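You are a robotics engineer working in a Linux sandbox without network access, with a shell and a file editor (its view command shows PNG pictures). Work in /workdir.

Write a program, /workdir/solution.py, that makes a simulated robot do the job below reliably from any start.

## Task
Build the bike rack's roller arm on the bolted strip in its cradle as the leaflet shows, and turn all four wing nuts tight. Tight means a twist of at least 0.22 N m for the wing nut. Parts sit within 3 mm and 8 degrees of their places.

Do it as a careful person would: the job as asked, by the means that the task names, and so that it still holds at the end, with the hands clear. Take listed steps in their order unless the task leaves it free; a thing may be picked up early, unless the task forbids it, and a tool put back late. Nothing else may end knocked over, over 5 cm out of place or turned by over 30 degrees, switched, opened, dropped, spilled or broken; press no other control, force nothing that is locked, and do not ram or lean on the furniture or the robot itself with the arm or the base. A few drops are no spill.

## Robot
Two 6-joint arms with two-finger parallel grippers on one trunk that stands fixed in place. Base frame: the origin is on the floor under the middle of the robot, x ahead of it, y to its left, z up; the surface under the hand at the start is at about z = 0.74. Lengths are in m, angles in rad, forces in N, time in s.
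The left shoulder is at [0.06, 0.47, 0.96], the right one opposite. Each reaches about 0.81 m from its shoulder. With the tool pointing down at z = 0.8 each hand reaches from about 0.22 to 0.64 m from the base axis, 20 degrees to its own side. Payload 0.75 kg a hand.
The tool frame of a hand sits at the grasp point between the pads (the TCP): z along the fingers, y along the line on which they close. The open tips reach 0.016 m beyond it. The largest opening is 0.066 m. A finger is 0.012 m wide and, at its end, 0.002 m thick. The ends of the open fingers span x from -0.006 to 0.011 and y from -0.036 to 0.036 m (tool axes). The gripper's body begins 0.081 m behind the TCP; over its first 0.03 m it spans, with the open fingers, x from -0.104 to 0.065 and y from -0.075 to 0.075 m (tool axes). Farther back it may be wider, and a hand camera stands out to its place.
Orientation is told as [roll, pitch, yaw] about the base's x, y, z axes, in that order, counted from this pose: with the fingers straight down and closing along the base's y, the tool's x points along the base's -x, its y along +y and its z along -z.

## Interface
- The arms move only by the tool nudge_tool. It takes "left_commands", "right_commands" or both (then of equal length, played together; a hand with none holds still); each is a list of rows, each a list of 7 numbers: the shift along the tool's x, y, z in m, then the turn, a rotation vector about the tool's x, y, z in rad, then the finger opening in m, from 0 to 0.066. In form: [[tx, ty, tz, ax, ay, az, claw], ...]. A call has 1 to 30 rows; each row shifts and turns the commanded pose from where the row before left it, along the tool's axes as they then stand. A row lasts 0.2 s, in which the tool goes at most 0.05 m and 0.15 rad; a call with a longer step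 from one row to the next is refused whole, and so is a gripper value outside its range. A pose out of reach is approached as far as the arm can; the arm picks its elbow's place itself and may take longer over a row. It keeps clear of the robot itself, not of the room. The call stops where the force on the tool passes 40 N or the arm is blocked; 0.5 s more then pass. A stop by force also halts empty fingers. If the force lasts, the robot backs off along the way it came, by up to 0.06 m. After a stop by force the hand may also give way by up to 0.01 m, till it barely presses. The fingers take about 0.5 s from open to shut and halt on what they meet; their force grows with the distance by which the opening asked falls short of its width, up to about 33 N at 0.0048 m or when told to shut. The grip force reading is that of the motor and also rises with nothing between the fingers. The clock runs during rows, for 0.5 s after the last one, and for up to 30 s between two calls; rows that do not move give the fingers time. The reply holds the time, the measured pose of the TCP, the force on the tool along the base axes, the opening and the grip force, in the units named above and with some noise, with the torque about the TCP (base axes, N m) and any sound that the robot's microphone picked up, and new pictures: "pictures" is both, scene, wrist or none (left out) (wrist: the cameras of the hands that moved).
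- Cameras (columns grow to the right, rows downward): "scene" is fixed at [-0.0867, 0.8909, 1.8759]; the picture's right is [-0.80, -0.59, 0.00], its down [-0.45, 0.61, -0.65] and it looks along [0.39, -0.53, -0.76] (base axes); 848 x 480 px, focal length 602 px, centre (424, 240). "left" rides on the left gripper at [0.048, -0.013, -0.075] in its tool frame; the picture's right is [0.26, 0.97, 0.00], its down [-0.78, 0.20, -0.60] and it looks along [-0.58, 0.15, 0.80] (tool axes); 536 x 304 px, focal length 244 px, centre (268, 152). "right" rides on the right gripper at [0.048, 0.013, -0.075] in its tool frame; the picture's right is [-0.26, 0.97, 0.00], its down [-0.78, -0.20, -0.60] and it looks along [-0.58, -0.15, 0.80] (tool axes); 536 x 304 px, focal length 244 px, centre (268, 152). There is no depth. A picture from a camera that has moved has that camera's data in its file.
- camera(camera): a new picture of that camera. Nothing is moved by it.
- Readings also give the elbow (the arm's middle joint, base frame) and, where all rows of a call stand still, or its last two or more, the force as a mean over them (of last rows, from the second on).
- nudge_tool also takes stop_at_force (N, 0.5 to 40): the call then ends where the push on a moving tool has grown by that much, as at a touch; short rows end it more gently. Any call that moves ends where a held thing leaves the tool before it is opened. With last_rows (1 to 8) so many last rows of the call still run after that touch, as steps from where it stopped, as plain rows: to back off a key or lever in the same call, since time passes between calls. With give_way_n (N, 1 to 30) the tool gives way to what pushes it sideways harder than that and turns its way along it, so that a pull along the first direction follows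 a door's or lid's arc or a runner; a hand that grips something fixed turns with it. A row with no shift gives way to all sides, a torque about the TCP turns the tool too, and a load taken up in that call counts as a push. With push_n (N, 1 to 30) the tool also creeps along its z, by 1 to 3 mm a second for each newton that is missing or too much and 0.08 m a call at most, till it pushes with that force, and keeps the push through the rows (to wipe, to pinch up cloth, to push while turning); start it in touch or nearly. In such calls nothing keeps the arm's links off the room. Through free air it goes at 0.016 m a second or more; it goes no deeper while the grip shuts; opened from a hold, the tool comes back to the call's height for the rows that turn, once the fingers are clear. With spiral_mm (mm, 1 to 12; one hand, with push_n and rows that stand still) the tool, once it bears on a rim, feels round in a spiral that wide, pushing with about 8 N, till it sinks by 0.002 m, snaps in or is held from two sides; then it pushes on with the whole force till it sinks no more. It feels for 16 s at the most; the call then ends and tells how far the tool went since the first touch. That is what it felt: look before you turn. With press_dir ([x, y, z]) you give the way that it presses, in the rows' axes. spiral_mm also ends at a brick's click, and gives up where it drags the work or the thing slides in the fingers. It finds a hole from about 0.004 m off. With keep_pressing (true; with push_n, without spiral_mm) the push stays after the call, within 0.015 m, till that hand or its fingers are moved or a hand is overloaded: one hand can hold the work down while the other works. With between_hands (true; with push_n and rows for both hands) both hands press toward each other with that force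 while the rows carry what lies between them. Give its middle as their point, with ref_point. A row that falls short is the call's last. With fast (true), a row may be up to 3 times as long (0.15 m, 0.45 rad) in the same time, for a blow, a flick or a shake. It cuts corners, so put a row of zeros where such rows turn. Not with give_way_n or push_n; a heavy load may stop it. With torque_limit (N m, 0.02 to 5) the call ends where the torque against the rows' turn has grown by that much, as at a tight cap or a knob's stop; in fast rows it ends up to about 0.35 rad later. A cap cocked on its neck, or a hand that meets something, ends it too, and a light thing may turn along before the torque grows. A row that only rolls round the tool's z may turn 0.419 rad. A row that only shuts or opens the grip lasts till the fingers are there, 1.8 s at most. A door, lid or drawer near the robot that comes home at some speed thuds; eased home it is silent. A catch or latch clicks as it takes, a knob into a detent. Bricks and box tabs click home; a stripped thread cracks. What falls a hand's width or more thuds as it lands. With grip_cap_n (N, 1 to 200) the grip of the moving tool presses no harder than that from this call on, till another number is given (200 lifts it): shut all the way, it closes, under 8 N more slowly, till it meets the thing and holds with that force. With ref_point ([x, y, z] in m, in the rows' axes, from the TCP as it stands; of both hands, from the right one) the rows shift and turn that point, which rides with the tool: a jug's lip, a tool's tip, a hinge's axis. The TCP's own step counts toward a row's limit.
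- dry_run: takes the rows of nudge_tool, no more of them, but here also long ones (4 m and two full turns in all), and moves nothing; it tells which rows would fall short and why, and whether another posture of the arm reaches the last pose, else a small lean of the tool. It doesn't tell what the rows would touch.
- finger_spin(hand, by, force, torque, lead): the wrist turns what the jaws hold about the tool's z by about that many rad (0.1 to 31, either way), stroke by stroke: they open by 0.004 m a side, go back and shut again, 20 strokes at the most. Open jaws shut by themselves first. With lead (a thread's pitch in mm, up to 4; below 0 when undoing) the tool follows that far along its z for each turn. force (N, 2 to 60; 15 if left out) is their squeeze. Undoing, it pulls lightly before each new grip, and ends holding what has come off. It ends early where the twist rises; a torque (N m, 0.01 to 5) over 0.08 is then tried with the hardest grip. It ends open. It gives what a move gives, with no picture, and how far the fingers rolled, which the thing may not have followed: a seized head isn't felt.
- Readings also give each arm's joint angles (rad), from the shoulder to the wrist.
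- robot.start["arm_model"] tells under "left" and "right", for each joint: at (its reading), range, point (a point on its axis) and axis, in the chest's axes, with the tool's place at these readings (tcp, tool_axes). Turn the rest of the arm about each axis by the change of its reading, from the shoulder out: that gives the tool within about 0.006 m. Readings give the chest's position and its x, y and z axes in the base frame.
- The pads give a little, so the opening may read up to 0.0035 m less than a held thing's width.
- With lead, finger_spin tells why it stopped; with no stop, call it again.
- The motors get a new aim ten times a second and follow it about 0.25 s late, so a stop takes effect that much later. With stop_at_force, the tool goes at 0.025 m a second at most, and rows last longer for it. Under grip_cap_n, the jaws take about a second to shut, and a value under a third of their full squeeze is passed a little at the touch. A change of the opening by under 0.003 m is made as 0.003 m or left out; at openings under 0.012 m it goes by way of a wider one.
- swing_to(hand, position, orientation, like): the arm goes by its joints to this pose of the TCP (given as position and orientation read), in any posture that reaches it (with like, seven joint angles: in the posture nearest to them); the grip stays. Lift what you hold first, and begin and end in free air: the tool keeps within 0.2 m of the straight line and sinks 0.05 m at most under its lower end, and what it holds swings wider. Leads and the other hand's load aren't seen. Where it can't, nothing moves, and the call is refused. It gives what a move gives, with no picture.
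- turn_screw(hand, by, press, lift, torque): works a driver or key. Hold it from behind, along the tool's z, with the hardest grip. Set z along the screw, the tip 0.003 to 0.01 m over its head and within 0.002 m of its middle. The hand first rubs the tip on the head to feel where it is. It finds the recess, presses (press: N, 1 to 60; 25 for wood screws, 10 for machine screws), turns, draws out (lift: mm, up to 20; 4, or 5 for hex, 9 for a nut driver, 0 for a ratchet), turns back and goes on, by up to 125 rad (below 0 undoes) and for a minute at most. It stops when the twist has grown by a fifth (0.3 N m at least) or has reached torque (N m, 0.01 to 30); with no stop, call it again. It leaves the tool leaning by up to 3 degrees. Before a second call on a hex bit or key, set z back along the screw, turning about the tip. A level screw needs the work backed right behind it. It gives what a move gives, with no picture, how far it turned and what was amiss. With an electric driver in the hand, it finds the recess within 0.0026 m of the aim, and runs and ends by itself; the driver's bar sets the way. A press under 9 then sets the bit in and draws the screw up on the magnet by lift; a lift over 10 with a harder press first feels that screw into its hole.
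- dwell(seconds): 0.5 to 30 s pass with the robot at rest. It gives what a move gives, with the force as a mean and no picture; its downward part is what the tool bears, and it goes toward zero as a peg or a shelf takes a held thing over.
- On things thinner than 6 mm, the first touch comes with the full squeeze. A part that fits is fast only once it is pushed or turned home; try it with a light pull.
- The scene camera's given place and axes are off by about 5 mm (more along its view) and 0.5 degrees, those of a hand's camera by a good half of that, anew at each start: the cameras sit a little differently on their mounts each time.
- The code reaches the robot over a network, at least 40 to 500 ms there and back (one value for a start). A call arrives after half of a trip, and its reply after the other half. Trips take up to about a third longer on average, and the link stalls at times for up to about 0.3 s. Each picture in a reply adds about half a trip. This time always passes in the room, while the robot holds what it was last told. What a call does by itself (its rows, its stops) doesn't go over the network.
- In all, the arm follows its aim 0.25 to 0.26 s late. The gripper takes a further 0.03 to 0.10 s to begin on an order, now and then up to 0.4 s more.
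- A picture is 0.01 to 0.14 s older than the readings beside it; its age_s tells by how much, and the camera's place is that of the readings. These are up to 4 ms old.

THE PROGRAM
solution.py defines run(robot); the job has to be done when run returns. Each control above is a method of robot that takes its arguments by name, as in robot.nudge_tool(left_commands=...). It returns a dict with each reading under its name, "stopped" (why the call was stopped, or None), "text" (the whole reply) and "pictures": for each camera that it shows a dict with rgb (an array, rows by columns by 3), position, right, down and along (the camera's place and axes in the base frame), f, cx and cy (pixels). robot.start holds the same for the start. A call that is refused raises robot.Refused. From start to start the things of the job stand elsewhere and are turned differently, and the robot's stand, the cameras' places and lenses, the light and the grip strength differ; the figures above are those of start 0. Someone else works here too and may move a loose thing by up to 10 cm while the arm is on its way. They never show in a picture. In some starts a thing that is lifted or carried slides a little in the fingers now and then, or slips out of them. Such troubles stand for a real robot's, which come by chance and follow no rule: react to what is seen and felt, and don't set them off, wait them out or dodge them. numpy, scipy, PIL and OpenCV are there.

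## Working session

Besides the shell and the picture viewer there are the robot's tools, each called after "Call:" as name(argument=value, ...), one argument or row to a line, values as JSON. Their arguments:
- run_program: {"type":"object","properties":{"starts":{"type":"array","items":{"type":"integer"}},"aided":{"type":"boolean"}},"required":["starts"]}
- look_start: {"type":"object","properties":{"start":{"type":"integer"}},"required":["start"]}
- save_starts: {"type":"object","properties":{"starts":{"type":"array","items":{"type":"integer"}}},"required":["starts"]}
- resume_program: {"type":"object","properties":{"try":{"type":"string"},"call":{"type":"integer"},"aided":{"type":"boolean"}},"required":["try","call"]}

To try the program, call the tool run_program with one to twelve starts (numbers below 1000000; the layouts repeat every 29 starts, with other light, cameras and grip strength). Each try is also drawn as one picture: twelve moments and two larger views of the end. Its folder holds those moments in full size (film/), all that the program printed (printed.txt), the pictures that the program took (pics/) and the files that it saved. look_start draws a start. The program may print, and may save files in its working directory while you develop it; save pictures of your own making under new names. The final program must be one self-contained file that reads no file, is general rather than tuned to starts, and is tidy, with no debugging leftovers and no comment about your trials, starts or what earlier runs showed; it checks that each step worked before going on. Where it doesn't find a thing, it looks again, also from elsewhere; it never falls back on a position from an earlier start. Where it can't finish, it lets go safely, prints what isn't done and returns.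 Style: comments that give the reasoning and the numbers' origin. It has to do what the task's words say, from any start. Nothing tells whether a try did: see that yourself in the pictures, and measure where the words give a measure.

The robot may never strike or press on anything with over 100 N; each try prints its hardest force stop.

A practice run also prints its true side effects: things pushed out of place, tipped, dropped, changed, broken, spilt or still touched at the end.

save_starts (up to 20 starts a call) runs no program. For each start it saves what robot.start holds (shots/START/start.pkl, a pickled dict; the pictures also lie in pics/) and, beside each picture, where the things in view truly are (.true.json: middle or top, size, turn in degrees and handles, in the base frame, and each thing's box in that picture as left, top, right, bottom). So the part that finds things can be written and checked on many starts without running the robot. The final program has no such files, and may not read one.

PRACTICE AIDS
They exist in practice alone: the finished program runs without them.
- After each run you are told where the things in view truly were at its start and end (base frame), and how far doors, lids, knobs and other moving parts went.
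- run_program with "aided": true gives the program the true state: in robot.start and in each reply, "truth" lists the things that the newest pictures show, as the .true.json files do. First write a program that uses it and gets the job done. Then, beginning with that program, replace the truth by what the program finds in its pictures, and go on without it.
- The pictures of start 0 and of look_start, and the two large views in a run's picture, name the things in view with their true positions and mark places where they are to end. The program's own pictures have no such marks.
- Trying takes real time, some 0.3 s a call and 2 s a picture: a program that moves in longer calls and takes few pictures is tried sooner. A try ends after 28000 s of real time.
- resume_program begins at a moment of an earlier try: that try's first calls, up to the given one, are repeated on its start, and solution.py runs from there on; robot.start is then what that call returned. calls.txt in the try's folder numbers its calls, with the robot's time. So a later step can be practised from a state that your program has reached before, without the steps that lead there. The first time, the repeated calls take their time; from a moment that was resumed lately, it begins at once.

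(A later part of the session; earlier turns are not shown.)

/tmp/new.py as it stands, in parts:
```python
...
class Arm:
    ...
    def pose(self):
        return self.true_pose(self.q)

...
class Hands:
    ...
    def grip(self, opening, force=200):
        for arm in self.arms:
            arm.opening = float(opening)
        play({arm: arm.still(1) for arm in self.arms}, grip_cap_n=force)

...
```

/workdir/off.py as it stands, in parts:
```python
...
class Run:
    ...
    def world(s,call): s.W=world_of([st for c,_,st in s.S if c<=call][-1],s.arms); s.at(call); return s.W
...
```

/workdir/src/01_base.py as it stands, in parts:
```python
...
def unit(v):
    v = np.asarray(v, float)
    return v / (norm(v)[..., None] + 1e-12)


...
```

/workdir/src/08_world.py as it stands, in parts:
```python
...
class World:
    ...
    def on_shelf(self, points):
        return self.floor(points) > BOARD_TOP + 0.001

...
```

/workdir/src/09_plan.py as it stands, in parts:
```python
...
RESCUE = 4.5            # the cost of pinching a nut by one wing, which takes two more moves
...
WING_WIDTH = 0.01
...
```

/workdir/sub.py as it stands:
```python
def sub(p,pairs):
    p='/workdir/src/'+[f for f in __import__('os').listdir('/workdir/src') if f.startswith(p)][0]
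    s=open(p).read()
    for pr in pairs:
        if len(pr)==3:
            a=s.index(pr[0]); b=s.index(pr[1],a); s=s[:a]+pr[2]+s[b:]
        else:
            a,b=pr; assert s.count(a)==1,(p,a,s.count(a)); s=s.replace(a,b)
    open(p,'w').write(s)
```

```bash
cd /workdir && cat src/03_arm.py; cat t129.py; cat fin.py
```

```text
# ---------------------------------------------------------------- the arms

LINK_TO_TOOL = np.array([[0.0, 0, 1], [0, 1, 0], [-1, 0, 0]])
# Joints: azimuth, shoulder, elbow, forearm roll, wrist pitch, spin. Plans keep inside these limits:
# the arm model's ranges less a margin, the elbow short of straight, the wrist off its singular pose.
JOINT_LOW = np.array([-2.0, -1.1, 0.52, -2.2, 0.25, -2.85])
JOINT_HIGH = np.array([2.0, 1.17, 2.85, 2.2, 2.1, 2.85])
# A joint stands still until its motor's torque passes its friction. FRICTION (N m) is a little less
# than that torque as the readings show it; the shoulder's grows with the wrist's reach (N m per m,
# sinking and rising). GIVE (rad per N m) is the lag of a joint behind its aim.
FRICTION = np.array([0.2, 0.0, 0.7, 0.06, 0.15, 0.025])
SHOULDER_FRICTION = (2.0, 4.3)
GIVE = np.array([0.004, 0.007, 0.004, 0.02, 0.012, 0.035])
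# What the motors' readings don't show, with its expected size: joint offsets (6), sag of shoulder,
# elbow, forearm roll and wrist per metre of lever (4), the shoulder's place (3), and the camera's
# turn (3) and shift (3) on its mount.
ERROR_SIZE = np.array([0.03, 0.03, 0.03, 0.07, 0.07, 0.08, 0.02, 0.02, 0.08, 0.08,
                       0.002, 0.001, 0.005, 0.005, 0.005, 0.005, 0.0022, 0.0018, 0.003])


def joint_room(q):
    return np.minimum(q - JOINT_LOW, JOINT_HIGH - q).min(-1)


class Arm:
    """One arm: its kinematics, its latest readings, and moves to true (calibrated) tool poses."""

    def __init__(self, robot, side):
        self.robot, self.side = robot, side
        self.sign = 1 if side == "left" else -1
        model = robot.start["arm_model"][side]
        point = np.array(model["point"])
        self.shoulder = point[1] + robot.start["chest position"]
        upper = point[3] - point[1]
        self.upper, self.fore = norm(upper), norm(point[5] - point[3])
        self.hand = norm(model["tcp"] - point[5])
        self.bend = np.arctan2(np.copysign(norm(upper[:2]), upper[0]), upper[2]) - model["at"][1]
        self.error = np.zeros(len(ERROR_SIZE))
        self.opening = OPEN
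        self.held = None                # the part in the fingers, with its pose in the tool's axes
        self.read(robot.start)
        self.mount = self.reading.inv() @ camera_pose(robot.start["pictures"][side])

    def chain(self, q):
        """The tool's pose, and each joint's axis and a point on it."""
        azimuth, lift, elbow, roll, pitch, spin = np.moveaxis(q, -1, 0)
        base = about(2, azimuth)
        fore = base @ about(1, lift + elbow - np.pi / 2)
        rolled = fore @ about(0, roll)
        hand = rolled @ about(1, pitch)
        mid = self.shoulder + self.upper * (base @ about(1, lift + self.bend))[..., 2]
        wrist = mid + self.fore * fore[..., 0]
        tool = Pose(wrist + self.hand * hand[..., 0], hand @ about(0, spin) @ LINK_TO_TOOL)
        top = 0 * mid + self.shoulder
        axis = [base[..., 2], base[..., 1], base[..., 1], fore[..., 0], rolled[..., 1], hand[..., 0]]
        return tool, np.stack(axis, -2), np.stack([top, top, mid, wrist, wrist, wrist], -2)

    def forward(self, q):
        return self.chain(q)[0]

    def inverse(self, pose):
        """Joint angles with the elbow up; a pose out of reach gives a straight elbow."""
        w = pose.p - self.hand * pose.z - self.shoulder
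        far, azimuth = norm(w), np.arctan2(w[..., 1], w[..., 0])
        fold = np.arccos(np.clip((far ** 2 - self.upper ** 2 - self.fore ** 2) / (2 * self.upper * self.fore), -1, 1))
        lift = (np.arctan2(norm(w[..., :2]), w[..., 2]) - self.bend
                - np.arctan2(self.fore * np.sin(fold), self.upper + self.fore * np.cos(fold)))
        elbow = fold + self.bend
        fore = about(2, azimuth) @ about(1, lift + elbow - np.pi / 2)
        m = np.swapaxes(fore, -1, -2) @ pose.R @ LINK_TO_TOOL.T
        return np.stack([azimuth, lift, elbow, np.arctan2(m[..., 1, 0], -m[..., 2, 0]),
                         np.arccos(np.clip(m[..., 0, 0], -1, 1)), np.arctan2(m[..., 0, 1], m[..., 0, 2])], -1)

    def joint_error(self, q, error):
        tool, axis, point = self.chain(q)
        # The weight of the hand acts about 0.12 m behind the TCP.
        lever = dot(np.cross((tool.p - 0.12 * tool.z)[..., None, :] - point, -UP), axis)
        sag = lever[..., 1:5] * error[..., 6:10]
        return error[..., :6] + np.pad(sag, [(0, 0)] * (sag.ndim - 1) + [(1, 1)])

    def true_pose(self, q, error=None):
        """Where the tool really is when the motors read q."""
        error = self.error if error is None else error
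        return self.forward(q + self.joint_error(q, error)).shifted(error[..., 10:13])

    def true_mount(self, error=None):
        error = self.error if error is None else error
        return Pose(self.mount.p + error[..., 16:19], self.mount.R @ turn(error[..., 13:16]))

    def motors_for(self, pose):
        q = self.inverse(pose.shifted(-self.error[10:13]))
        return q - self.joint_error(q, self.error)

    def room(self, pose):
        """How far (rad) the nearest joint is inside its limits at this pose; below 0: out of reach."""
        return joint_room(self.inverse(pose) - self.error[:6])

    def read(self, reply):
        get = lambda name: np.array(reply[f"{self.side}_{name}"], float)
        self.reply = reply
        self.reading = Pose(get("position"), Rotation.from_euler("xyz", get("orientation")).as_matrix() @ TOOL_DOWN)
        self.q = self.inverse(self.reading)
        self.force, self.torque = get("force"), get("wrist_torque")
        self.width = float(get("width"))
        return reply

    @property
    def pose(self):
        return self.true_pose(self.q)

    def motor_torques(self):
        """The torque left in each motor beyond the weight: the force reading belongs to the three
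        joints that carry the wrist, the torque reading to the wrist's own."""
        _, axis, point = self.chain(self.q)
        return np.r_[np.cross(axis[:3], point[3] - point[:3]) @ self.force, axis[3:] @ self.torque]

    def aims(self, path):
        """Aims for a path of motor angles: each joint is led by what its friction takes up."""
        held, lead, last, out = self.motor_torques(), np.zeros(6), self.q, []
        for q in path:
            way, friction = np.sign(q - last), FRICTION.copy()
            reach = norm(self.chain(q)[2][3, :2] - self.shoulder[:2])
            friction[1] = reach * SHOULDER_FRICTION[int(way[1] < 0)]
            moves = np.abs(q - last) > 0.001
            lead = np.where(moves, way * GIVE * np.maximum(friction + way * held, 0), lead)
            last = np.where(moves, q, last)
            out.append(q + lead)
        return self.forward(np.array(out))

    def rows_to(self, aims):
        rows, last = [], self.reading
        for k in range(len(aims.p)):
            step = last.inv() @ aims[k]
            count = int(max(norm(step.p) / 0.048, norm(turn_vector(step.R)) / 0.145)) + 1
            for i in range(count):
                small = Pose().toward(step, i / count).inv() @ Pose().toward(step, (i + 1) / count)
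                rows.append([*small.p, *turn_vector(small.R), self.opening])
            last = aims[k]
        return rows

    def still(self, count):
        return [[0.0] * 6 + [self.opening]] * count

    def send(self, rows, **options):
        return play({self: rows}, **options)

    def holds(self):
        """Whether the fingers still have their part. After a stop, they need a moment to tell."""
        if self.held:
            with contextlib.suppress(Trouble):
                self.send(self.still(5))
        return self.held is not None

    def joint_path(self, start, end):
        dense = self.forward(start + np.linspace(0, 1, 11)[:, None] * (end - start))
        span = max(norm(np.diff(dense.p, axis=0)).max() / 0.04,
                   norm(turn_vector(dense.R[1:] @ np.swapaxes(dense.R[:-1], 1, 2))).max() / 0.13)
        count = int(10 * span) + 1
        return start + np.arange(1, count + 1)[:, None] / count * (end - start)

    def follow(self, path):
        self.send(self.rows_to(self.aims(path)))

    def swing(self, goal):
        """A move straight in the joints, which never runs into a joint's limit on the way."""
        self.follow(self.joint_path(self.q, self.motors_for(goal)))


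def play(rows, may_stop=False, **options):
    """Plays each arm's rows, 30 to a call. A stop is trouble unless it is expected; then it is told."""
    count = max(map(len, rows.values()))
    for k in range(0, count, 30):
        commands = {arm.side + "_commands": np.array(own + arm.still(count - len(own)))[k:k + 30].tolist()
                    for arm, own in rows.items()}
        reply = next(iter(rows)).robot.nudge_tool(**commands, **options)
        for arm in rows:
            arm.read(reply)
        for arm in rows:
            if arm.held and arm.width < EMPTY:
                lost, arm.held = arm.held, None
                raise Trouble(f"the {lost.kind.name} has slipped out of the {arm.side} hand")
        if reply["stopped"] and not may_stop:
            raise Trouble(f"a move was stopped: {reply['stopped']}")
        if reply["stopped"]:
            break
    return reply["stopped"]


class Hands:
    """Fine moves of one hand, or of both with one thing between them. Goals are lists of poses, one for each hand."""

    def __init__(self, *arms):
        self.arms = arms

    @property
    def poses(self):
        return [arm.pose for arm in self.arms]

    def grip(self, opening, force=200):
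        for arm in self.arms:
            arm.opening = float(opening)
        play({arm: arm.still(1) for arm in self.arms}, grip_cap_n=force)

    def tied(self, goals, turn_too=False):
        """Two hands on one thing can't change their distance or turn on their own, and must not keep trying to."""
        if len(self.arms) == 1 or self.arms[0].held is None:
            return goals
        (a, b), apart = self.poses, goals[0].p - goals[1].p
        stretch = (norm(apart) - norm(a.p - b.p)) * unit(apart) / 2
        return [Pose(goal.p + way * stretch, goal.R if turn_too else pose.R)
                for goal, pose, way in zip(goals, (a, b), (-1, 1))]

    def follow(self, paths):
        play({arm: arm.rows_to(arm.aims(arm.motors_for(path))) for arm, path in zip(self.arms, paths)})

    def line(self, goals, step=0.025):
        """A straight move, `step` metres to a row."""
        pairs = list(zip(self.poses, self.tied(goals, turn_too=True)))
        count = 1 + int(max(max(norm(goal.p - here.p) / step, norm(turn_vector(goal.R @ here.R.T)) / 0.11)
                            for here, goal in pairs))
        self.follow([here.toward(goal, np.arange(1, count + 1) / count) for here, goal in pairs])

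    def shift(self, shift, step=0.025):
        self.line([pose.shifted(shift) for pose in self.poses], step)

    def creep(self, goals, ways):
        """Comes up to the goals along `ways` in ever shorter steps, each of which also corrects the error across. It
        never goes back: joints that keep their direction follow within 0.6 mm, whereas one that reverses lags by
        millimetres."""
        ways = np.broadcast_to(ways, (len(goals), 3))
        for _ in range(5):
            aims = self.tied(goals)
            ahead = dot([aim.p - pose.p for aim, pose in zip(aims, self.poses)], ways).max()
            if ahead < 0.0015:
                break
            short = 0.4 * ahead if ahead > 0.005 else 0
            self.line([aim.shifted(-short * way) for aim, way in zip(aims, ways)], 0.008)

    def press(self, distance, starts=None, step=0.002):
        """Sinks in one slow stroke, from the start poses if they are given, and tells how far each hand fell short.
        The soft arm presses with about 0.6 N for each millimetre of that."""
        starts = self.tied(starts or self.poses)
        drops = np.linspace(0, distance, int(distance / step) + 2)[1:, None] * UP
        self.follow([start.shifted(-drops) for start in starts])
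        return np.array([pose.p[2] - start.p[2] + distance for pose, start in zip(self.poses, starts)])

    def touch_down(self):
        """Feels for the table up to 3 mm below. In free air, the joints' friction reads as up to 5 N.
        It then only eases the motors: a step back up would make the hand jump."""
        arm = self.arms[0]
        for _ in range(2):
            if arm.force[2] < 7:
                self.press(0.0015)
        if arm.force[2] > 9:
            arm.send(arm.rows_to(arm.forward(arm.q + 0.4 * GIVE * arm.motor_torques())[None]))

    def lower(self, distance):
        """Sinks in several strokes, until it is there or held up."""
        starts, count = self.poses, int(distance / 0.016) + 1
        for k in range(count):
            short = self.press(distance / count, [start.shifted(-k * distance / count * UP) for start in starts], 0.006)
            if short.max() > 0.005:
                break
        return short + (count - 1 - k) * distance / count


def camera_pose(picture):
    return Pose(picture["position"], axes(picture["along"], picture["down"]))
from fin import *
F=Fin('046_start155'); W=F.load(); W.top_strip.pose=W.bolted.pose.shifted((BUILT_TOP-STRIP[2]/2)*UP); W.strip_on=True
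for i,k in ((0,[WASHER,ROLLER,WASHER]),(3,[WASHER,ROLLER,WASHER]),(1,[LONG]),(2,[SHORT,PULLEY,SHORT])):
    for kind in k: W.stacks[i].append(Part(kind,Pose((*W.bolt(i).p[:2],W.seat(i,kind)+kind.length/2))))
Ft=NutFitter(W); ims=[]; part=None
for c in (1534,1539,1552,1564,1578,1604,1619,1641):
    v=F.view(c)
    if part is None:
        p=v.at_height(np.array([[535-228/.85,303-160/.85]]),0.755)[0]; part=Search(W,[v]).part_at(NUT,p,[]); W.loose=[part]
    ok=Ft.recognise(part,v); fit=Fit(part,[v],[slide(0.0005)])
    print(c,ok,round(fit.share,2),part.pose.p,part.pose.z,'tool',v.tool.p,v.tool.z, 'tool+45',v.tool.p+0.045*v.tool.z+0.015*v.tool.z-part.pose.p)
    ims.append(show(v,[part],part.pose.p,40,4))
    if c in(1552,1619):
        m=Planner(W,NUT,2).plan([part]); t=m.part and part.pose@m.grasp; print('  plan',m.cost,m.width,t and (t.p,t.z),m.stop and m.stop.p)
Image.fromarray(np.vstack([np.hstack(ims[:4]),np.hstack(ims[4:])])).save('pics/v.png')
# rebuilds the survey of a run of the final build from its saved pictures
from off import *
import json,lp,os
from PIL import Image
import off
class Fin:
    def __init__(s,run,verbose=False):
        s.run=run; n=int(run.split('_start')[1]); r=Fake(); r.start=pickle.load(open('/workdir/shots/%d/start.pkl'%n,'rb'))
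        s.arms=[Arm(r,x) for x in('left','right')]; s.files={(lp.num(f),f.split('_')[-1][0]):f for f in lp.pics(run)}
    def view(s,c,width=OPEN,side=None):
        k=[k for k in s.files if k[0]==c and (side is None or k[1]==side)][0]; f=s.files[k]; a=s.arms[k[1]=='r']; a.width=width
        p=json.load(open(f[:-3]+'json')); p['rgb']=np.array(Image.open(f).convert('RGB')); v=View(a,p); v.call=c; a.q=v.q; return v
    def survey(s,last=86,say=print):
        ks=[k for k in s.files if 0<k[0]<last]; arms=s.arms; bench,views=Bench(arms),[]
        for j,arm in enumerate(arms):
            arm.error=np.zeros(len(ERROR_SIZE))
            own=[s.view(k[0]) for k in ks[6*j:6*j+6]]
            bench.mounts[arm]=fit_mount(arm,own); bench.rough_wrist(arm,own); views+=own; say('rough',arm.error[3:6])
        if not os.environ.get('OLD'): bench.rough_azimuths(views)
        say('az',[a.error[0].round(3) for a in arms]); bench.locate(views); say(bench.places.ravel())
        say(bench.adjust(views,(10,6,3,2))); say(bench.places.ravel())
        views+=[s.view(k[0]) for k in ks[12:]]
        say(bench.adjust(views,(5,3,2))); say(bench.places.ravel())
        bench.locate(views); bench.ends=True; say(bench.places.ravel())
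        for _ in range(3):
            sh=bench.adjust(views,(10,6,3,2)); ok=bench.ends_fit(views); say(sh,ok,bench.places.ravel())
            if sh>0.8 and ok: break
        s.W=World(arms,bench); s.views=views; s.bench=bench
        for a in arms: say(a.side,(a.error/ERROR_SIZE).round(1))
        for a in arms:
            own=[v for v in views if v.arm is a]; E=[bench.edges(v,10,[CRADLE,SPARE]) for v in own]; er=np.concatenate([bench.misfit(v,e)[0] for v,e in zip(own,E)]); E=np.vstack(E)
            say('cnt',a.side,[(int(((E[:,0]==f)&(E[:,1]==k)).sum()),round(float((np.abs(er[(E[:,0]==f)&(E[:,1]==k)])<1).mean()),2)) for f,k in ((0,0),(0,1),(1,0))])
        say('bleed',bench.bleed.ravel())
        pickle.dump(([a.error for a in arms],bench.places,bench.bleed),open('/workdir/cache/fin_%s.pkl'%s.run,'wb'))
        return s.W
    def load(s):
        e,pl,bl=pickle.load(open('/workdir/cache/fin_%s.pkl'%s.run,'rb')); s.bench=Bench(s.arms); s.bench.places,s.bench.bleed,s.bench.ends=pl,bl,True
        for a,x in zip(s.arms,e): a.error=x
        s.W=World(s.arms,s.bench); return s.W
if __name__=='__main__':
    import sys
    for run in sys.argv[1:]:
        F=Fin(run); last=[k[0] for k in F.files if k[1]=='l' and k[0]>70][0]; print(run,last,len([k for k in F.files if 0<k[0]<last])); F.survey(last)
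```

```bash
cd /workdir && ls; d=$(ls -d */046_start155 046_start155 2>/dev/null | head -1); echo $d; cat $d/printed.txt | cut -c1-220; sed -n 1530,1585p $d/calls.txt | cut -c1-260
```

```text
__pycache__
b.sh
bak
cache
d.py
dev.py
e1.py
exp
fin.py
final.sh
lp.py
mem.py
mont.py
off.py
par.sh
pics
prof.py
replay.py
runs
shots
solution.py
src
start0
sub.py
t10.py
t100.py
t101.py
t102.py
t103.py
t104.py
t105.py
t106.py
t107.py
t108.py
t109.py
t11.py
t110.py
t111.py
t112.py
t113.py
t114.py
t115.py
t116.py
t117.py
t118.py
t119.py
t12.py
t120.py
t121.py
t122.py
t123.py
t124.py
t125.py
t126.py
t127.py
t128.py
t129.py
t13.py
t130.py
t14.py
t15.py
t16.py
t17.py
t18.py
t19.py
t20.py
t21.py
t22.py
t23.py
t24.py
t25.py
t26.py
t27.py
t28.py
t29.py
t30.py
t31.py
t32.py
t33.py
t34.py
t35.py
t36.py
t37.py
t38.py
t39.py
t40.py
t41.py
t42.py
t43.py
t44.py
t45.py
t46.py
t47.py
t48.py
t49.py
t50.py
t51.py
t52.py
t53.py
t54.py
t55.py
t56.py
t57.py
t58.py
t59.py
t60.py
t61.py
t62.py
t63.py
t64.py
t65.py
t66.py
t67.py
t68.py
t69.py
t70.py
t71.py
t72.py
t73.py
t74.py
t75.py
t76.py
t77.py
t78.py
t79.py
t8.py
t80.py
t81.py
t82.py
t83.py
t84.py
t85.py
t86.py
t87.py
t88.py
t89.py
t9.py
t90.py
t91.py
t92.py
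t93.py
t94.py
t95.py
t96.py
t97.py
t98.py
t99.py
wrap.py
runs/046_start155
Trying again: the fingers closed to 0.0000 m on a wing nut.
Trying again: a move was stopped: stopped in row 3 (left hand): the held thing left the tool; the commanded pose is now the measured one.
Trying again: the fingers closed to 0.0149 m on a wing nut.
Trying again: the fingers met something on their way to a wing nut.
Trying again: the fingers met something on their way to a wing nut.
Trying again: the fingers met something on their way to a wing nut.
Trying again: a move was stopped: stopped in row 2 (right hand): the force on the tool passed its limit at 46 N (the readings are from after the stop); the commanded pose is now the measured one.
Trying again: a move was stopped: stopped in row 2 (right hand): the force on the tool passed its limit at 50 N (the readings are from after the stop); the commanded pose is now the measured one.
Trying again: a move was stopped: stopped in row 2 (right hand): the force on the tool passed its limit at 45 N (the readings are from after the stop); the commanded pose is now the measured one.
Trying again: a move was stopped: stopped in row 1 (right hand): the force on the tool passed its limit at 43 N (the readings are from after the stop); the commanded pose is now the measured one.
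Trying again: a move was stopped: stopped in row 2 (right hand): the force on the tool passed its limit at 48 N (the readings are from after the stop); the commanded pose is now the measured one.
Trying again: a move was stopped: stopped in row 2 (right hand): the force on the tool passed its limit at 48 N (the readings are from after the stop); the commanded pose is now the measured one.
Trying again: a move was stopped: stopped in row 1 (right hand): the force on the tool passed its limit at 42 N (the readings are from after the stop); the commanded pose is now the measured one.
Giving up: no wing nut could be brought onto bolt 3. Not done: wing nut tight on bolt 3, last check of the wing nuts.
1530 2540.2 s nudge_tool
1531 2541.1 s nudge_tool
1532 2541.9 s nudge_tool
1533 2548.3 s nudge_tool
1534 2549.2 s nudge_tool
1535 2550.0 s nudge_tool
1536 2554.3 s nudge_tool
1537 2555.7 s nudge_tool
1538 2556.8 s nudge_tool
1539 2557.8 s nudge_tool
1540 2558.9 s nudge_tool
1541 2559.9 s nudge_tool
1542 2563.3 s nudge_tool
1543 2564.3 s nudge_tool
1544 2570.1 s nudge_tool
1545 2570.9 s nudge_tool
1546 2571.7 s nudge_tool
1547 2572.5 s nudge_tool
1548 2578.1 s nudge_tool
1549 2579.2 s nudge_tool
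1550 2581.6 s nudge_tool
1551 2582.4 s nudge_tool
1552 2583.2 s nudge_tool
1553 2584.0 s nudge_tool
1554 2590.3 s nudge_tool
1555 2591.8 s nudge_tool
1556 2597.8 s nudge_tool
1557 2598.8 s nudge_tool
1558 2599.6 s nudge_tool
1559 2600.4 s nudge_tool
1560 2606.9 s nudge_tool
1561 2607.7 s nudge_tool
1562 2608.5 s nudge_tool
1563 2609.3 s nudge_tool
1564 2615.6 s nudge_tool
1565 2616.9 s nudge_tool
1566 2619.5 s nudge_tool
1567 2620.5 s nudge_tool
1568 2621.3 s nudge_tool
1569 2622.1 s nudge_tool
1570 2626.4 s nudge_tool
1571 2627.8 s nudge_tool
1572 2628.8 s nudge_tool
1573 2629.6 s nudge_tool
1574 2630.4 s nudge_tool
1575 2631.5 s nudge_tool
1576 2632.5 s nudge_tool
1577 2636.3 s nudge_tool
1578 2638.0 s nudge_tool
1579 2640.5 s nudge_tool
1580 2641.5 s nudge_tool
1581 2642.3 s nudge_tool
1582 2643.1 s nudge_tool
1583 2648.7 s nudge_tool
1584 2650.0 s nudge_tool
1585 2652.4 s nudge_tool
```

```bash
cd /workdir && cat src/08_world.py; cat t128.py
```

```text
# ---------------------------------------------------------------- the world and moves through it

def hand_skin():
    """Points all over one finger (shut, on the +y side) and over the rest of the left hand, in the tool's axes."""
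    blade, knuckle = (Solid(hull) for hull in finger_hulls(0)[:2])
    fine, coarse = blade.skin(0.0035), blade.skin(0.008)
    finger = np.vstack([fine[fine[:, 2] > -0.008], coarse[coarse[:, 2] <= -0.008], knuckle.skin(0.011)])
    rail = box((-0.026, 0.026), (-0.075, 0.075), (-0.1, -0.079))
    bracket = box((-0.106, -0.028), (-0.024, 0.024), (-0.135, -0.095))
    camera = box((0.026, 0.065), (-0.025, -0.001), (-0.095, -0.068))
    body = np.vstack([solid.skin(0.011) for solid in (rail, bracket, camera)]
                     + [prism(0.042, -0.23, -0.11, 12).skin(0.025)])
    return finger, body


FINGER_SKIN, PALM_SKIN = hand_skin()
SAFE_HEIGHT = 0.915         # above this, nothing but the leaflet is in the way


def hand_points(arm, opening, held=None):
    """The hand's points, and the margin for each: none at the fingertips, 7 mm where the model is rough."""
    finger = FINGER_SKIN + [0, opening / 2, 0]
    points = np.vstack([finger, finger * [1, -1, 1], PALM_SKIN * [1, arm.sign, 1]])
    margin = np.interp(points[:, 2], [-0.08, -0.04, 0.005], [0.007, 0.004, 0.0])
    if held is None:
        return points, margin
    return np.vstack([points, held.pose.out(held.kind.skin)]), np.r_[margin, np.zeros(len(held.kind.skin))]


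@functools.cache
def fingers_shape(width):
    return Shape([Solid(hull) for hull in finger_hulls(width)], spacing=1)


def backed(pose, distance):
    """A tool pose drawn back along its fingers."""
    return pose.shifted(-np.asarray(distance)[..., None] * pose.z)


def parking(arm):
    """Out of the other arm's way, near its own shoulder."""
    return Pose((0.25, 0.45 * arm.sign, 1.05), TOOL_DOWN)


class World:
    """What is known to stand where."""

    def __init__(self, arms, bench):
        self.arms, self.bench = arms, bench
        self.bolted = Body(BOLTED_SHAPE, bench.frame(CRADLE))
        self.cradle = Body(CRADLE_SHAPE, bench.frame(CRADLE))
        self.rest = Body(REST_SHAPE, bench.frame(SPARE))
        self.top_strip = Body(STRIP_SHAPE, bench.frame(SPARE).shifted([0, 0, 0.7685]))
        self.boards = [Body(shape, bench.frame(board)) for shape, board in zip(BOARD_SHAPES, (LEFT_BOARD, RIGHT_BOARD))]
        self.others = [Body(STAND_SHAPE, Pose())]
        self.loose = []
        self.stacks = [[] for _ in BOLT_Y]
        self.strip_on = False

    def bodies(self, but=()):
        found = [self.bolted, self.cradle, self.rest, self.top_strip]
        found += self.boards + self.others + self.loose + sum(self.stacks, [])
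        return [body for body in found if body not in but]

    def bolt(self, index):
        """The pose of a bolt's top."""
        return self.bolted.pose @ Pose((0, BOLT_Y[index], BOLT_TOP))

    def move_cradle(self, shift, yaw, pivot):
        """Notes that the cradle has moved, with all that it carries."""
        for body in [self.bolted, self.cradle] + sum(self.stacks, []) + [self.top_strip] * self.strip_on:
            body.pose = body.pose.turned(yaw * UP, pivot).shifted(shift * [1, 1, 0])

    def note_bolt(self, index, point):
        """Follows the loose cradle where a bolt is seen farther off than the arms' errors explain.
        A push on an end bolt swings it about its other end."""
        known = self.bolt(index).p
        if norm((point - known)[:2]) > 0.004:
            swing = (known - point)[0] / (2 * BOLT_Y[index]) if index in STRIP_ENDS else 0
            self.move_cradle(point - known, swing, known)

    def seat(self, index, kind):
        """The height at which the next part's underside comes to rest.
        A nut first rests on the thread's start, 7 mm under the tip."""
        return BOLT_TIP - 0.007 if kind is NUT else STRIP_TOP + sum(part.kind.length for part in self.stacks[index])

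    def shelves(self):
        """The flat tops that a dropped part may land on, besides the table and the boards:
        each a body and one of its solids."""
        tops = [self.bolted, self.top_strip] + [stack[-1] for stack in self.stacks if stack and not self.strip_on]
        return ([(body, body.shape.solids[0]) for body in tops]
                + [(self.cradle, solid) for solid in self.cradle.shape.solids])

    def on_shelf(self, points):
        return self.floor(points) > BOARD_TOP + 0.001

    def floor(self, points):
        """The height of the table, board or shelf under points. One that is over 15 mm above a point does not count."""
        height, (x, y) = np.full(points.shape[:-1], TABLE), points.reshape(-1, 3).T[:2]
        low, high = (x.min(initial=9), y.min(initial=9)), (x.max(initial=-9), y.max(initial=-9))
        for body, solid in [(board, board.shape.solids[0]) for board in self.boards] + self.shelves():
            corners = body.pose.out(solid.corners)
            top = corners[:, 2].max()
            if (low < corners.max(0)[:2]).all() and (high > corners.min(0)[:2]).all():
                over = solid.gap(body.pose.into(points * [1, 1, 0] + corners[:, 2].mean() * UP)) < 0
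                height = np.maximum(height, top * (over & (points[..., 2] > top - 0.015)))
        return height

    def on_floor(self, tools, opening):
        """Tool poses raised until no fingertip is in the floor under it, and by how much."""
        tips = tools.out([[x, way * (opening / 2 + y), 0.016]
                          for x in (-0.0016, 0.008) for y in (0, 0.0028) for way in (1, -1)])
        rise = np.maximum((self.floor(tips) - tips[..., 2]).max(-1), 0)
        return tools.shifted(rise[..., None] * UP), rise

    def free_spots(self, room):
        """Points of the table in front of the cradle with this much room round them."""
        points = self.cradle.pose.out([[x, y, TABLE] for x in (-0.11, -0.16) for y in np.arange(-0.3, 0.31, 0.05)])
        return points[np.min([body.gap(points + 0.005 * UP, 0.1) for body in self.bodies()], 0) > room]

    def clearance(self, arm, poses, opening, held=None, but=(), also=(), cap=0.03):
        """For each tool pose, the least distance between the hand (with what it holds) and anything else."""
        points, margin = hand_points(arm, opening, held)
        flat = poses.out(points).reshape(-1, 3)
        gap = np.minimum(flat[:, 2] - TABLE, cap)
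        for body in self.bodies(but) + list(also):
            gap = np.minimum(gap, body.gap(flat, cap))
        return (gap.reshape(-1, len(points)) - margin).min(1)

    def is_clear(self, arm, path):
        """Whether a path of motor angles keeps 15 mm from everything, or at least draws away from tight ends."""
        fine = np.vstack([np.linspace(a, b, 3, endpoint=False) for a, b in zip(path[:-1], path[1:])] + [path[-1:]])
        poses = arm.true_pose(fine)
        gaps = self.clearance(arm, poses, arm.width, arm.held,
                              also=[Body(HAND_BULK, other.pose) for other in self.arms if other is not arm])
        gone = np.r_[0, np.cumsum(norm(np.diff(poses.p, axis=0)))]
        wanted = np.minimum(np.minimum(gaps[0] + 0.2 * gone, gaps[-1] + 0.2 * (gone[-1] - gone)), 0.015)
        return (gaps > wanted - 0.002).all()

    def raised(self, arm, pose, height):
        """The motor angles along the straight way up from a pose, until the whole hand is at this height."""
        rise = max(height - pose.out(hand_points(arm, arm.width, arm.held)[0])[:, 2].min(), 0)
        heights = np.linspace(0, rise, int(rise / 0.025) + 2)
        return np.clip(arm.motors_for(pose.shifted(heights[:, None] * UP)), JOINT_LOW - 0.04, JOINT_HIGH + 0.04)

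    def way(self, arm, goal):
        """The legs of the lowest clear way to a pose: directly, or up, across and down."""
        direct = arm.joint_path(arm.q, arm.motors_for(goal))
        if self.is_clear(arm, np.vstack([arm.q, direct])):
            return [direct]
        for height, pull in [(0.81, 0), (0.85, 0)] + [(SAFE_HEIGHT, pull) for pull in np.arange(0, 0.91, 0.15)]:
            up, down = self.raised(arm, arm.pose, height), self.raised(arm, goal, height)[::-1]
            # Leaning the shoulder back lifts the hand; the bend fades out toward both ends.
            across = np.linspace(up[-1], down[0], len(arm.joint_path(up[-1], down[0])) + 1 + int(20 * pull))
            bend = pull * np.sin(np.linspace(0, np.pi, len(across))) ** 0.7
            across[:, 1] = np.maximum(across[:, 1] - bend, JOINT_LOW[1])
            if self.is_clear(arm, across):
                return [leg[1:] for leg in (up, across, down) if np.abs(leg[-1] - leg[0]).max() > 1e-3]
        raise Trouble("no clear way for the arm")

    def go(self, arm, goal):
        """Takes the tool to a pose. A long leg may end a centimetre off,
        so the last step starts from fresh readings."""
        *legs, last = self.way(arm, goal)
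        for leg in filter(len, legs + [last[:-1], last[-1:]]):
            arm.follow(leg)
        dbg("arrived", off=arm.pose.p - goal.p)

    def park(self, arm):
        if norm(arm.pose.p - parking(arm).p) > 0.04:
            self.go(arm, parking(arm))
from fin import *
import off
F=Fin('046_start158'); W=F.load(); W.top_strip.pose=W.bolted.pose.shifted((BUILT_TOP-STRIP[2]/2)*UP); W.strip_on=True
p=np.array([0.262,-0.025,0.747])
for cs in ((1473,1476,1479,1482),[k[0] for k in F.files if 1483<k[0]<1570],[k[0] for k in F.files if 1570<k[0]<1632]):
    V=[F.view(c) for c in cs]; W.bench.adjust(V,(4,2),(CRADLE,LEFT_BOARD,RIGHT_BOARD),arms=False,moved=())
    S=Search(W,V); sp=S.spots(NUT,p,(.15,.15)); print(cs[0],'spots',sp[:5,:2].ravel())
    ag=S.agreement(NUT,p+lattice(np.arange(-.012,.013,.004),np.arange(-.012,.013,.004),0.0015),V); print(' agreement max',ag.max().round(2),'blur',blur(ag.reshape(7,7).astype(np.float32),1.95).max())
    part=S.part_at(NUT,p,[]); 
    if part: print(' part',part.score,part.pose.p,part.pose.z,[v.call for v in part.views])
```

```bash
cd /workdir && grep -n "failures\|dragged" src/07_parts.py src/02_solid.py && python3 - <<'E'
from sub import sub
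sub('09',[("""                extra = part.failures + (1.5 * part.stops if least else 0) - 3 * self.world.on_shelf(part.pose.p)
""","""                extra = part.failures + (1.5 * part.stops if least else 0) - 3 * self.world.on_shelf(part.pose.p)
                extra += 5 * part.pinches * (least == RESCUE)       # after two pinches in vain, a drag is cheaper
""")])
sub('11',[("""            part.failures, part.dragged = part.failures + 0.3, unit(shift)
""","""            part.failures, part.pinches, part.dragged = part.failures + 0.3, 0, unit(shift)
"""),("""        part.failures += 1
        hands.grip(opening)
""","""        part.failures += 1
        part.pinches += move.width == WING_WIDTH
        hands.grip(opening)
""")])
E
sed -n 85,110p src/07_parts.py; grep -n "BOLT_TIP\|BUILT_TOP\|^STRIP" src/01_base.py src/0[2-7]*.py | head; cat runs/046_start158/printed.txt | cut -c1-200; python3 t128.py
```

```text
src/07_parts.py:107:        self.failures = 0                       # a cost for what has gone wrong with it
src/07_parts.py:109:        self.dragged = np.zeros(3)              # the way in which it was last dragged
REST_SHAPE = Shape(fixture_shape(SPARE, ["stop"]), spacing=0.006)
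BOARD_SHAPES = [board_shape(bare=5, collared=(2, 3)), board_shape(bare=6, collared=(2, 3, 4))]
# The leaflet is an A3 sheet on a tent-shaped stand; its origin is under the middle of its lower edge.
LEAFLET_SHAPE = Shape([Solid([[x, y, z] for x, z in ((0, TABLE), (0.135, 1.0), (0.2, TABLE)) for y in (-0.21, 0.21)])],
                      spacing=0.008)
# The plate that carries the arms, and the arms' turrets.
STAND_SHAPE = Shape([box((-0.3, 0.195), (-0.62, 0.62), (0.7, 0.84))]
                    + [prism(0.09, 0.84, 1.0, 12, (0.06, y)) for y in (-0.47, 0.47)], spacing=1)
HAND_BULK = Shape([box((-0.11, 0.07), (-0.08, 0.08), (-0.24, 0.02))], spacing=1)

# What goes on which bolt, step by step as the leaflet shows.
STACKING = [[(WASHER, 0), (WASHER, 3), (SHORT, 2)],
            [(ROLLER, 0), (ROLLER, 3), (PULLEY, 2)],
            [(WASHER, 0), (WASHER, 3), (SHORT, 2)],
            [(LONG, 1)]]


class Part(Body):
    def __init__(self, kind, pose):
        super().__init__(kind.shape, pose)
        self.kind = kind
        self.score, self.views = 1.0, []        # how well it was recognised, and in which views
        self.failures = 0                       # a cost for what has gone wrong with it
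        self.turns = 0.0                        # of a nut on a bolt: how far it has been turned
        self.dragged = np.zeros(3)              # the way in which it was last dragged
        self.stops = 0                          # how often it has been put down on its way
src/05_bench.py:8:STRIP = np.array([0.0381, 0.5334, 0.015])
src/07_parts.py:29:BOLT_TIP = BOLT_TOP + 0.003             # a part first touches the bolt's rounded end here
src/07_parts.py:30:STRIP_SEEN = np.outer(STRIP / 2 + [0.0004, 0.0004, 0], (-1, 1))      # the bright wood seems a little larger than it is
src/07_parts.py:39:STRIP_SHAPE = strip_shape(0)
src/07_parts.py:41:STRIP_ENDS = {index: Kind("top strip", STRIP[0], STRIP[2], shape=strip_shape(BOLT_Y[index], 0.16)) for index in (0, 3)}
src/07_parts.py:60:BUILT_TOP = STRIP_TOP + LONG.length + STRIP[2]          # the top strip's upper face, once it is on
src/07_parts.py:61:BOLT_SITES = [[bolt_site(index, top) for index in range(4)] for top in (STRIP_TOP, BUILT_TOP)]
src/07_parts.py:63:BOLT_ENDS = [Shape([bolt_solid(top - BOLT_TOP)], spacing=0.0015, within=0.02) for top in (STRIP_TOP, BUILT_TOP)]
src/07_parts.py:83:                     + [prism(0.004, STRIP_TOP, BOLT_TIP, 12, (0, y)) for y in BOLT_Y], spacing=0.006)
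Trying again: a move was stopped: stopped in row 3 (left hand): the held thing left the tool; the commanded pose is now the measured one.
Giving up: no wing nut could be brought onto bolt 3. Not done: wing nut tight on bolt 3, last check of the wing nuts.
1473 spots [ 0.184  0.037  0.26  -0.023  0.184  0.065  0.188 -0.063]
 agreement max 0.98 blur 0.297759
 part 0.4178943231624238 [ 0.2634 -0.0308  0.7461] [ 0.1552 -0.9241 -0.3493] [1476, 1482, 1479, 1473]
1486 spots [ 0.184 -0.063  0.188  0.025  0.26  -0.027]
 agreement max 0.89 blur 0.33439347
 part 0.23305823883965807 [ 0.2627 -0.033   0.7505] [ 0.3923 -0.9198 -0.0011] [1503, 1521, 1555, 1531, 1513]
1573 spots [ 0.184 -0.047  0.184 -0.087  0.184  0.021  0.184  0.045  0.264 -0.027]
 agreement max 0.88 blur 0.36302382
 part 0.5003456599946271 [ 0.2642 -0.0306  0.7469] [ 0.1174 -0.8559 -0.5037] [1622, 1616, 1619, 1601, 1573]
```

```bash
cd /workdir && cat src/13_nuts.py src/14_run.py; sed -n '/def ends_fit/,/^    def /p' src/05_bench.py; cat b.sh; head -30 off.py
```

```text
# ---------------------------------------------------------------- turning the wing nuts

# The fingers stand to both sides of the hub like a fork, and push the wings round with their edges. Nothing is
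# squeezed, so the hand may lean and be off the bolt's axis by some millimetres.
FORK = 0.027            # while it comes down
NARROW_FORK = 0.021     # while it turns: a wing's tip could slip past the wide one
SLACK = 0.72            # from its middle position, the fork turns this far before it meets the wings
PITCH = 0.00125
TRAVEL = 0.0075         # from the thread's start down to the strip: six turns
LIFT = 0.028            # this far back, the fingertips are clear of the wings
# The torque reading includes up to 0.1 N m of the wrist's friction, so this leaves about twice the 0.22 N m asked for.
TIGHT = 0.55
NUT_ORDER = (0, 3, 1, 2)    # the ends first, so that the strip is held level


def fork_axis(world, index):
    """The arm that reaches a nut with the least lean, and the direction of its fingers."""
    point = world.bolt(index).p + 0.02 * UP
    for lean in np.arange(0, 0.7, 0.02):
        for arm in sorted(world.arms, key=lambda arm: norm(arm.shoulder - point)):
            z = turn(lean * np.cross(unit((point - arm.shoulder) * [1, 1, 0]), UP)) @ -UP
            motors = arm.motors_for(backed(Pose(point, axes(z, [0, 1, 0])), [0, LIFT]))
            if joint_room(motors * [1, 1, 1, 1, 1, 0]).min() > 0.02:        # the spin is chosen later
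                return arm, z
    raise Trouble("a bolt is out of reach")


def fork_pose(arm, nut, z):
    """The tool's pose astride a nut, with the wrist wound back as far as it goes."""
    # The lower fingertip stays 4 mm or more over the nut's foot,
    # and the tool's axis meets the nut's half way up the wings.
    tips = max(0.008, 0.004 + 0.016 * norm(z[:2]))
    place = nut.pose.out(NUT_FOOT) + 0.013 * UP + ((0.013 - tips) / -z[2] - 0.016) * z
    tools = Pose(place, axes(z, np.outer([1, -1], np.cross(z, nut.pose.R[:, 1]))))
    spin = arm.motors_for(tools)[:, 5]
    return tools[np.where(spin > JOINT_LOW[5], spin, np.inf).argmin()]


def gap_under(pose):
    """How high over the top strip a nut's foot is."""
    return pose.out(NUT_FOOT)[2] - BUILT_TOP


def spin_rows(arm, angle, step):
    count = int(abs(angle) / step) + 1
    return [[0, 0, 0, 0, 0, angle / count, arm.opening]] * count


class NutFitter(StripFitter):
    def see_nut(self, index, views):
        """Finds how the nut on a bolt is turned and where it is, and tells how surely. Its height takes two views
        to tell and is unsure even then, so the search for it starts half way to what the turns made give."""
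        nut = self.world.stacks[index][-1]
        guess = upright(nut.pose).shifted((max(TRAVEL - nut.turns * PITCH, 0) - gap_under(nut.pose)) / 2 * UP)
        height, lean = 0.002 if len(views) > 1 else 0.0003, 0.12 if nut.turns < 1 else 0.03
        score, pose = self.fit_nut(index, guess, views, height, lean)
        nut.pose = pose.shifted((np.clip(gap_under(pose), 0, TRAVEL + 0.0015) - gap_under(pose)) * UP)
        return score

    def astride(self, arm, z, index):
        """Sets the fork on a nut, with one look before the wrist winds back and one after."""
        hands, nut = Hands(arm), self.world.stacks[index][-1]

        def wind_back():
            angle = arm.motors_for(fork_pose(arm, nut, z))[5] - arm.q[5]
            if abs(angle) > 0.2:
                self.rise(arm, nut.pose.p[2] + NUT.length / 2 + 0.006)
                arm.send(spin_rows(arm, angle, 0.4))

        above = backed(fork_pose(arm, nut, z), LIFT)
        if norm(above.p - arm.pose.p) > 0.008 or angle_between(z, arm.pose.z) > 0.1:
            self.world.go(arm, above.turned(2.4 * z))
        if arm.opening != FORK:
            hands.grip(FORK)
        views = [look(arm)]
        self.see_nut(index, views)
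        wind_back()
        if self.see_nut(index, views + [look(arm)]) < (0.5 if nut.turns < 2 else 0.45):
            raise Trouble("the wing nut is not to be seen on its bolt")
        wind_back()
        tool = fork_pose(arm, nut, z)
        hands.line([backed(tool, 0.008)], 0.01)
        hands.line([tool], 0.004)
        dbg("astride", off=tool.into(arm.pose.p), spin=arm.q[5])

    @staticmethod
    def note_turn(nut, angle):
        turns = max(angle, 0) / (2 * np.pi)
        nut.turns += turns
        nut.pose = nut.pose.turned(-2 * np.pi * turns * UP).shifted(-turns * PITCH * UP)

    def stroke(self, arm, nut, slowly):
        """Turns the fork to the wrist's end. Tells whether the nut held it up before."""
        start = arm.q[5]
        rows = spin_rows(arm, JOINT_HIGH[5] - start, 0.05 if slowly else 0.4)
        stopped = arm.send(rows, may_stop=True, torque_limit=0.15)
        dbg("stroke", spin=[start, arm.q[5]], torque=arm.motor_torques()[5], stopped=(stopped or "")[:20])
        self.note_turn(nut, arm.q[5] - start - SLACK)
        return bool(stopped)

    def pull_tight(self, arm, nut):
        """Turns on in steps that can't overshoot: a seated nut takes up to 6 N m per rad. Tells whether the torque was
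        reached. A fork that bears on one wing only walks off the nut, and has to be set anew."""
        start, place = arm.q[5], arm.pose.p
        for _ in range(50):
            missing = TIGHT + arm.motor_torques()[5]
            dbg("pull", spin=100 * arm.q[5], torque=TIGHT - missing, width=arm.width, drift=norm(arm.pose.p - place))
            if missing < 0 or arm.q[5] > JOINT_HIGH[5] + 0.08 or norm(arm.pose.p - place) > 0.004:
                break
            arm.send(spin_rows(arm, (missing + 0.1) / 6, 0.4) + arm.still(2), may_stop=True)
        self.note_turn(nut, arm.q[5] - start - 0.15)
        return missing < 0

    def tighten(self, index):
        """Runs the nut on a bolt down, half a turn to a stroke, and pulls it tight."""
        nut, (arm, z) = self.world.stacks[index][-1], fork_axis(self.world, index)
        hands = Hands(arm)
        self.make_way(arm)
        for _ in range(30):
            self.astride(arm, z, index)
            gap = gap_under(nut.pose)
            # A stop takes effect 0.25 s late, so the last two turns are slow.
            hands.grip(NARROW_FORK)
            held_up = self.stroke(arm, nut, nut.turns > 4 or gap < 0.002)
            # A nut that binds while it is still high is cocked on the thread, and is turned back a little.
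            cocked = held_up and nut.turns < 3 and gap > 0.004
            tight = held_up and not cocked and self.pull_tight(arm, nut)
            arm.opening = FORK
            back = min(2 * SLACK + 0.5 if cocked else 0.35, arm.q[5] - JOINT_LOW[5])
            arm.send(spin_rows(arm, -back, 0.25), may_stop=True)
            hands.line([backed(arm.pose, LIFT)], 0.012)
            if tight:
                return
        raise Trouble("the wing nut does not run down")

    def fasten(self, index):
        """Sees to it that a bolt has its nut, and that this is tight."""
        world, stack = self.world, self.world.stacks[index]
        for attempt in range(4):
            if stack[-1].kind is not NUT:
                self.bring(NUT, index)
            try:
                return self.tighten(index)
            except Trouble as trouble:
                print(f"Trying again: {trouble}.")
                dbg("trouble", str(trouble))
                self.rise(fork_axis(world, index)[0], BOLT_TIP + 0.03)
                # Only a nut that has not taken the thread yet can have fallen off.
                if stack[-1].turns < 2:
                    turns = stack.pop().turns
                    if self.seek_on_bolt(NUT, index):
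                        stack[-1].turns = turns
                elif attempt:
                    self.find_cradle()
        raise Trouble(f"the wing nut on bolt {index + 1} could not be tightened")

    def recheck(self):
        """Tightening one nut may draw the strip down from under another.
        So they are tried in turn, until none has given way since."""
        waiting = list(NUT_ORDER[-2::-1])
        for _ in range(12):
            index = waiting.pop(0)
            before = self.world.stacks[index][-1].turns
            self.fasten(index)
            given = 2 * np.pi * (self.world.stacks[index][-1].turns - before)
            dbg("given", index, angle=100 * given)
            if given > 0.5:
                waiting += [other for other in NUT_ORDER if other != index and other not in waiting]
            if not waiting:
                return
        raise Trouble("the wing nuts keep giving way")


# ---------------------------------------------------------------- the job

def prepare(arms):
    """Surveys the table, from other viewpoints if need be, and notes the loose parts."""
    for offset in (0, 0.03, 0.06):
        try:
            world, views = survey(arms, offset)
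            break
        except Trouble as trouble:
            print(f"Looking again: {trouble}.")
    else:
        raise Trouble("the cradle, the peg boards and the leaflet could not all be found")
    fitter = NutFitter(world)
    world.loose = [fitter.settle(part) for part in Search(world, views).parts(SUPPLY, world.cradle.pose.p, (0.3, 0.63))]
    return fitter


def let_go(fitter):
    """Puts down whatever the hands still hold, and takes them out of the way."""
    world = fitter.world
    if any(arm.held and arm.held.kind in STRIP_ENDS.values() for arm in world.arms):
        fitter.lay_back()
    for arm in world.arms:
        fitter.empty(arm)
        world.park(arm)


def run(robot):
    steps = [(f"{kind.name} on bolt {index + 1}", NutFitter.bring, (kind, index)) for kind, index in sum(STACKING, [])]
    steps.append(("top strip on the bolts", NutFitter.set_strip, ()))
    steps += [(f"wing nut tight on bolt {index + 1}", NutFitter.fasten, (index,)) for index in NUT_ORDER]
    steps.append(("last check of the wing nuts", NutFitter.recheck, ()))
    fitter = None
    try:
        fitter = prepare([Arm(robot, side) for side in ("left", "right")])
        while steps:
            _, step, arguments = steps[0]
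            dbg("state", fitter.world, _)
            step(fitter, *arguments)
            steps.pop(0)
        print("The roller arm is built and its four wing nuts are tight.")
    except (Trouble, robot.Refused) as trouble:
        print(f"Giving up: {trouble}. Not done: {', '.join(step[0] for step in steps)}.")
    try:
        if fitter:
            let_go(fitter)
    except (Trouble, robot.Refused) as trouble:
        print(f"The hands could not be taken clear: {trouble}.")
    def ends_fit(self, views):
        """Whether each arm sees its end of the bolted strip within 1.5 pixels of where it should."""
        for arm in self.arms:
            errors = []
            for view in (view for view in views if view.arm is arm):
                edges = self.edges(view, 10, [CRADLE])
                errors += list(self.misfit(view, edges)[0][arm.sign * edges[:, 3] > STRIP[1] / 2 - 1e-6])
            if not errors or np.median(np.abs(errors)) > 1.5:
                return False
        return True

    @staticmethod
    def rough_wrist(arm, views):
#!/bin/bash
cat src/*.py exp/log.py exp/common.py exp/$1.py > solution.py && python3 -m py_compile solution.py && echo built $1
# offline harness: rebuilds arms and views from a log
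import pickle,glob,time
for f in sorted(glob.glob('/workdir/src/*.py')): exec(compile(open(f).read(),f,'exec'))
from dev import tile
np.set_printoptions(precision=4,suppress=True,linewidth=190)
class Fake: pass
def replay(d):
    L=pickle.load(open(d+'/log.pkl','rb')); r=Fake(); r.start=L[0][2]
    arms=[Arm(r,s) for s in('left','right')]; V=[]; T={}
    for i,(n,kw,rep) in enumerate(L):
        if 'left_position' in rep:
            for a in arms: a.read(rep)
        for t in rep.get('truth',[]): T[(t['name'],tuple(t['centre']))]=t
        for a in arms:
            if i and a.side in rep.get('pictures',{}):
                v=View(a,rep['pictures'][a.side]); v.call=i; v.truth=rep.get('truth'); V.append(v)
    return L,arms,V,list(T.values())
def wire(im,v,P,col=(255,0,255),s=1,closed=True):
    if (v.camera.into(P)[:,2]<.01).any(): return
    cv2.polylines(im,[np.round(((v.project(P)+.5)*s-.5)*16).astype(np.int32)],closed,col,1,cv2.LINE_AA,4)
def dots(im,uv,col=(255,0,255),s=1):
    for u in uv: cv2.circle(im,tuple(np.round((u+.5)*s-.5).astype(int)),0,col,-1)
def load(d,state):
    """views of a resumed run, with the calibration of an earlier one"""
    S=pickle.load(open(state+'/state.pkl','rb')); L=pickle.load(open(d+'/log.pkl','rb'))
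    r=Fake(); r.start=pickle.load(open('/workdir/shots/%d/start.pkl'%(int(state.split('_start')[1])),'rb'))
    arms=[Arm(r,s) for s in('left','right')]; V=[]
    for a,e in zip(arms,S['errors']): a.error=e
    for i,(n,kw,rep) in enumerate(L):
        if 'left_position' in rep:
```

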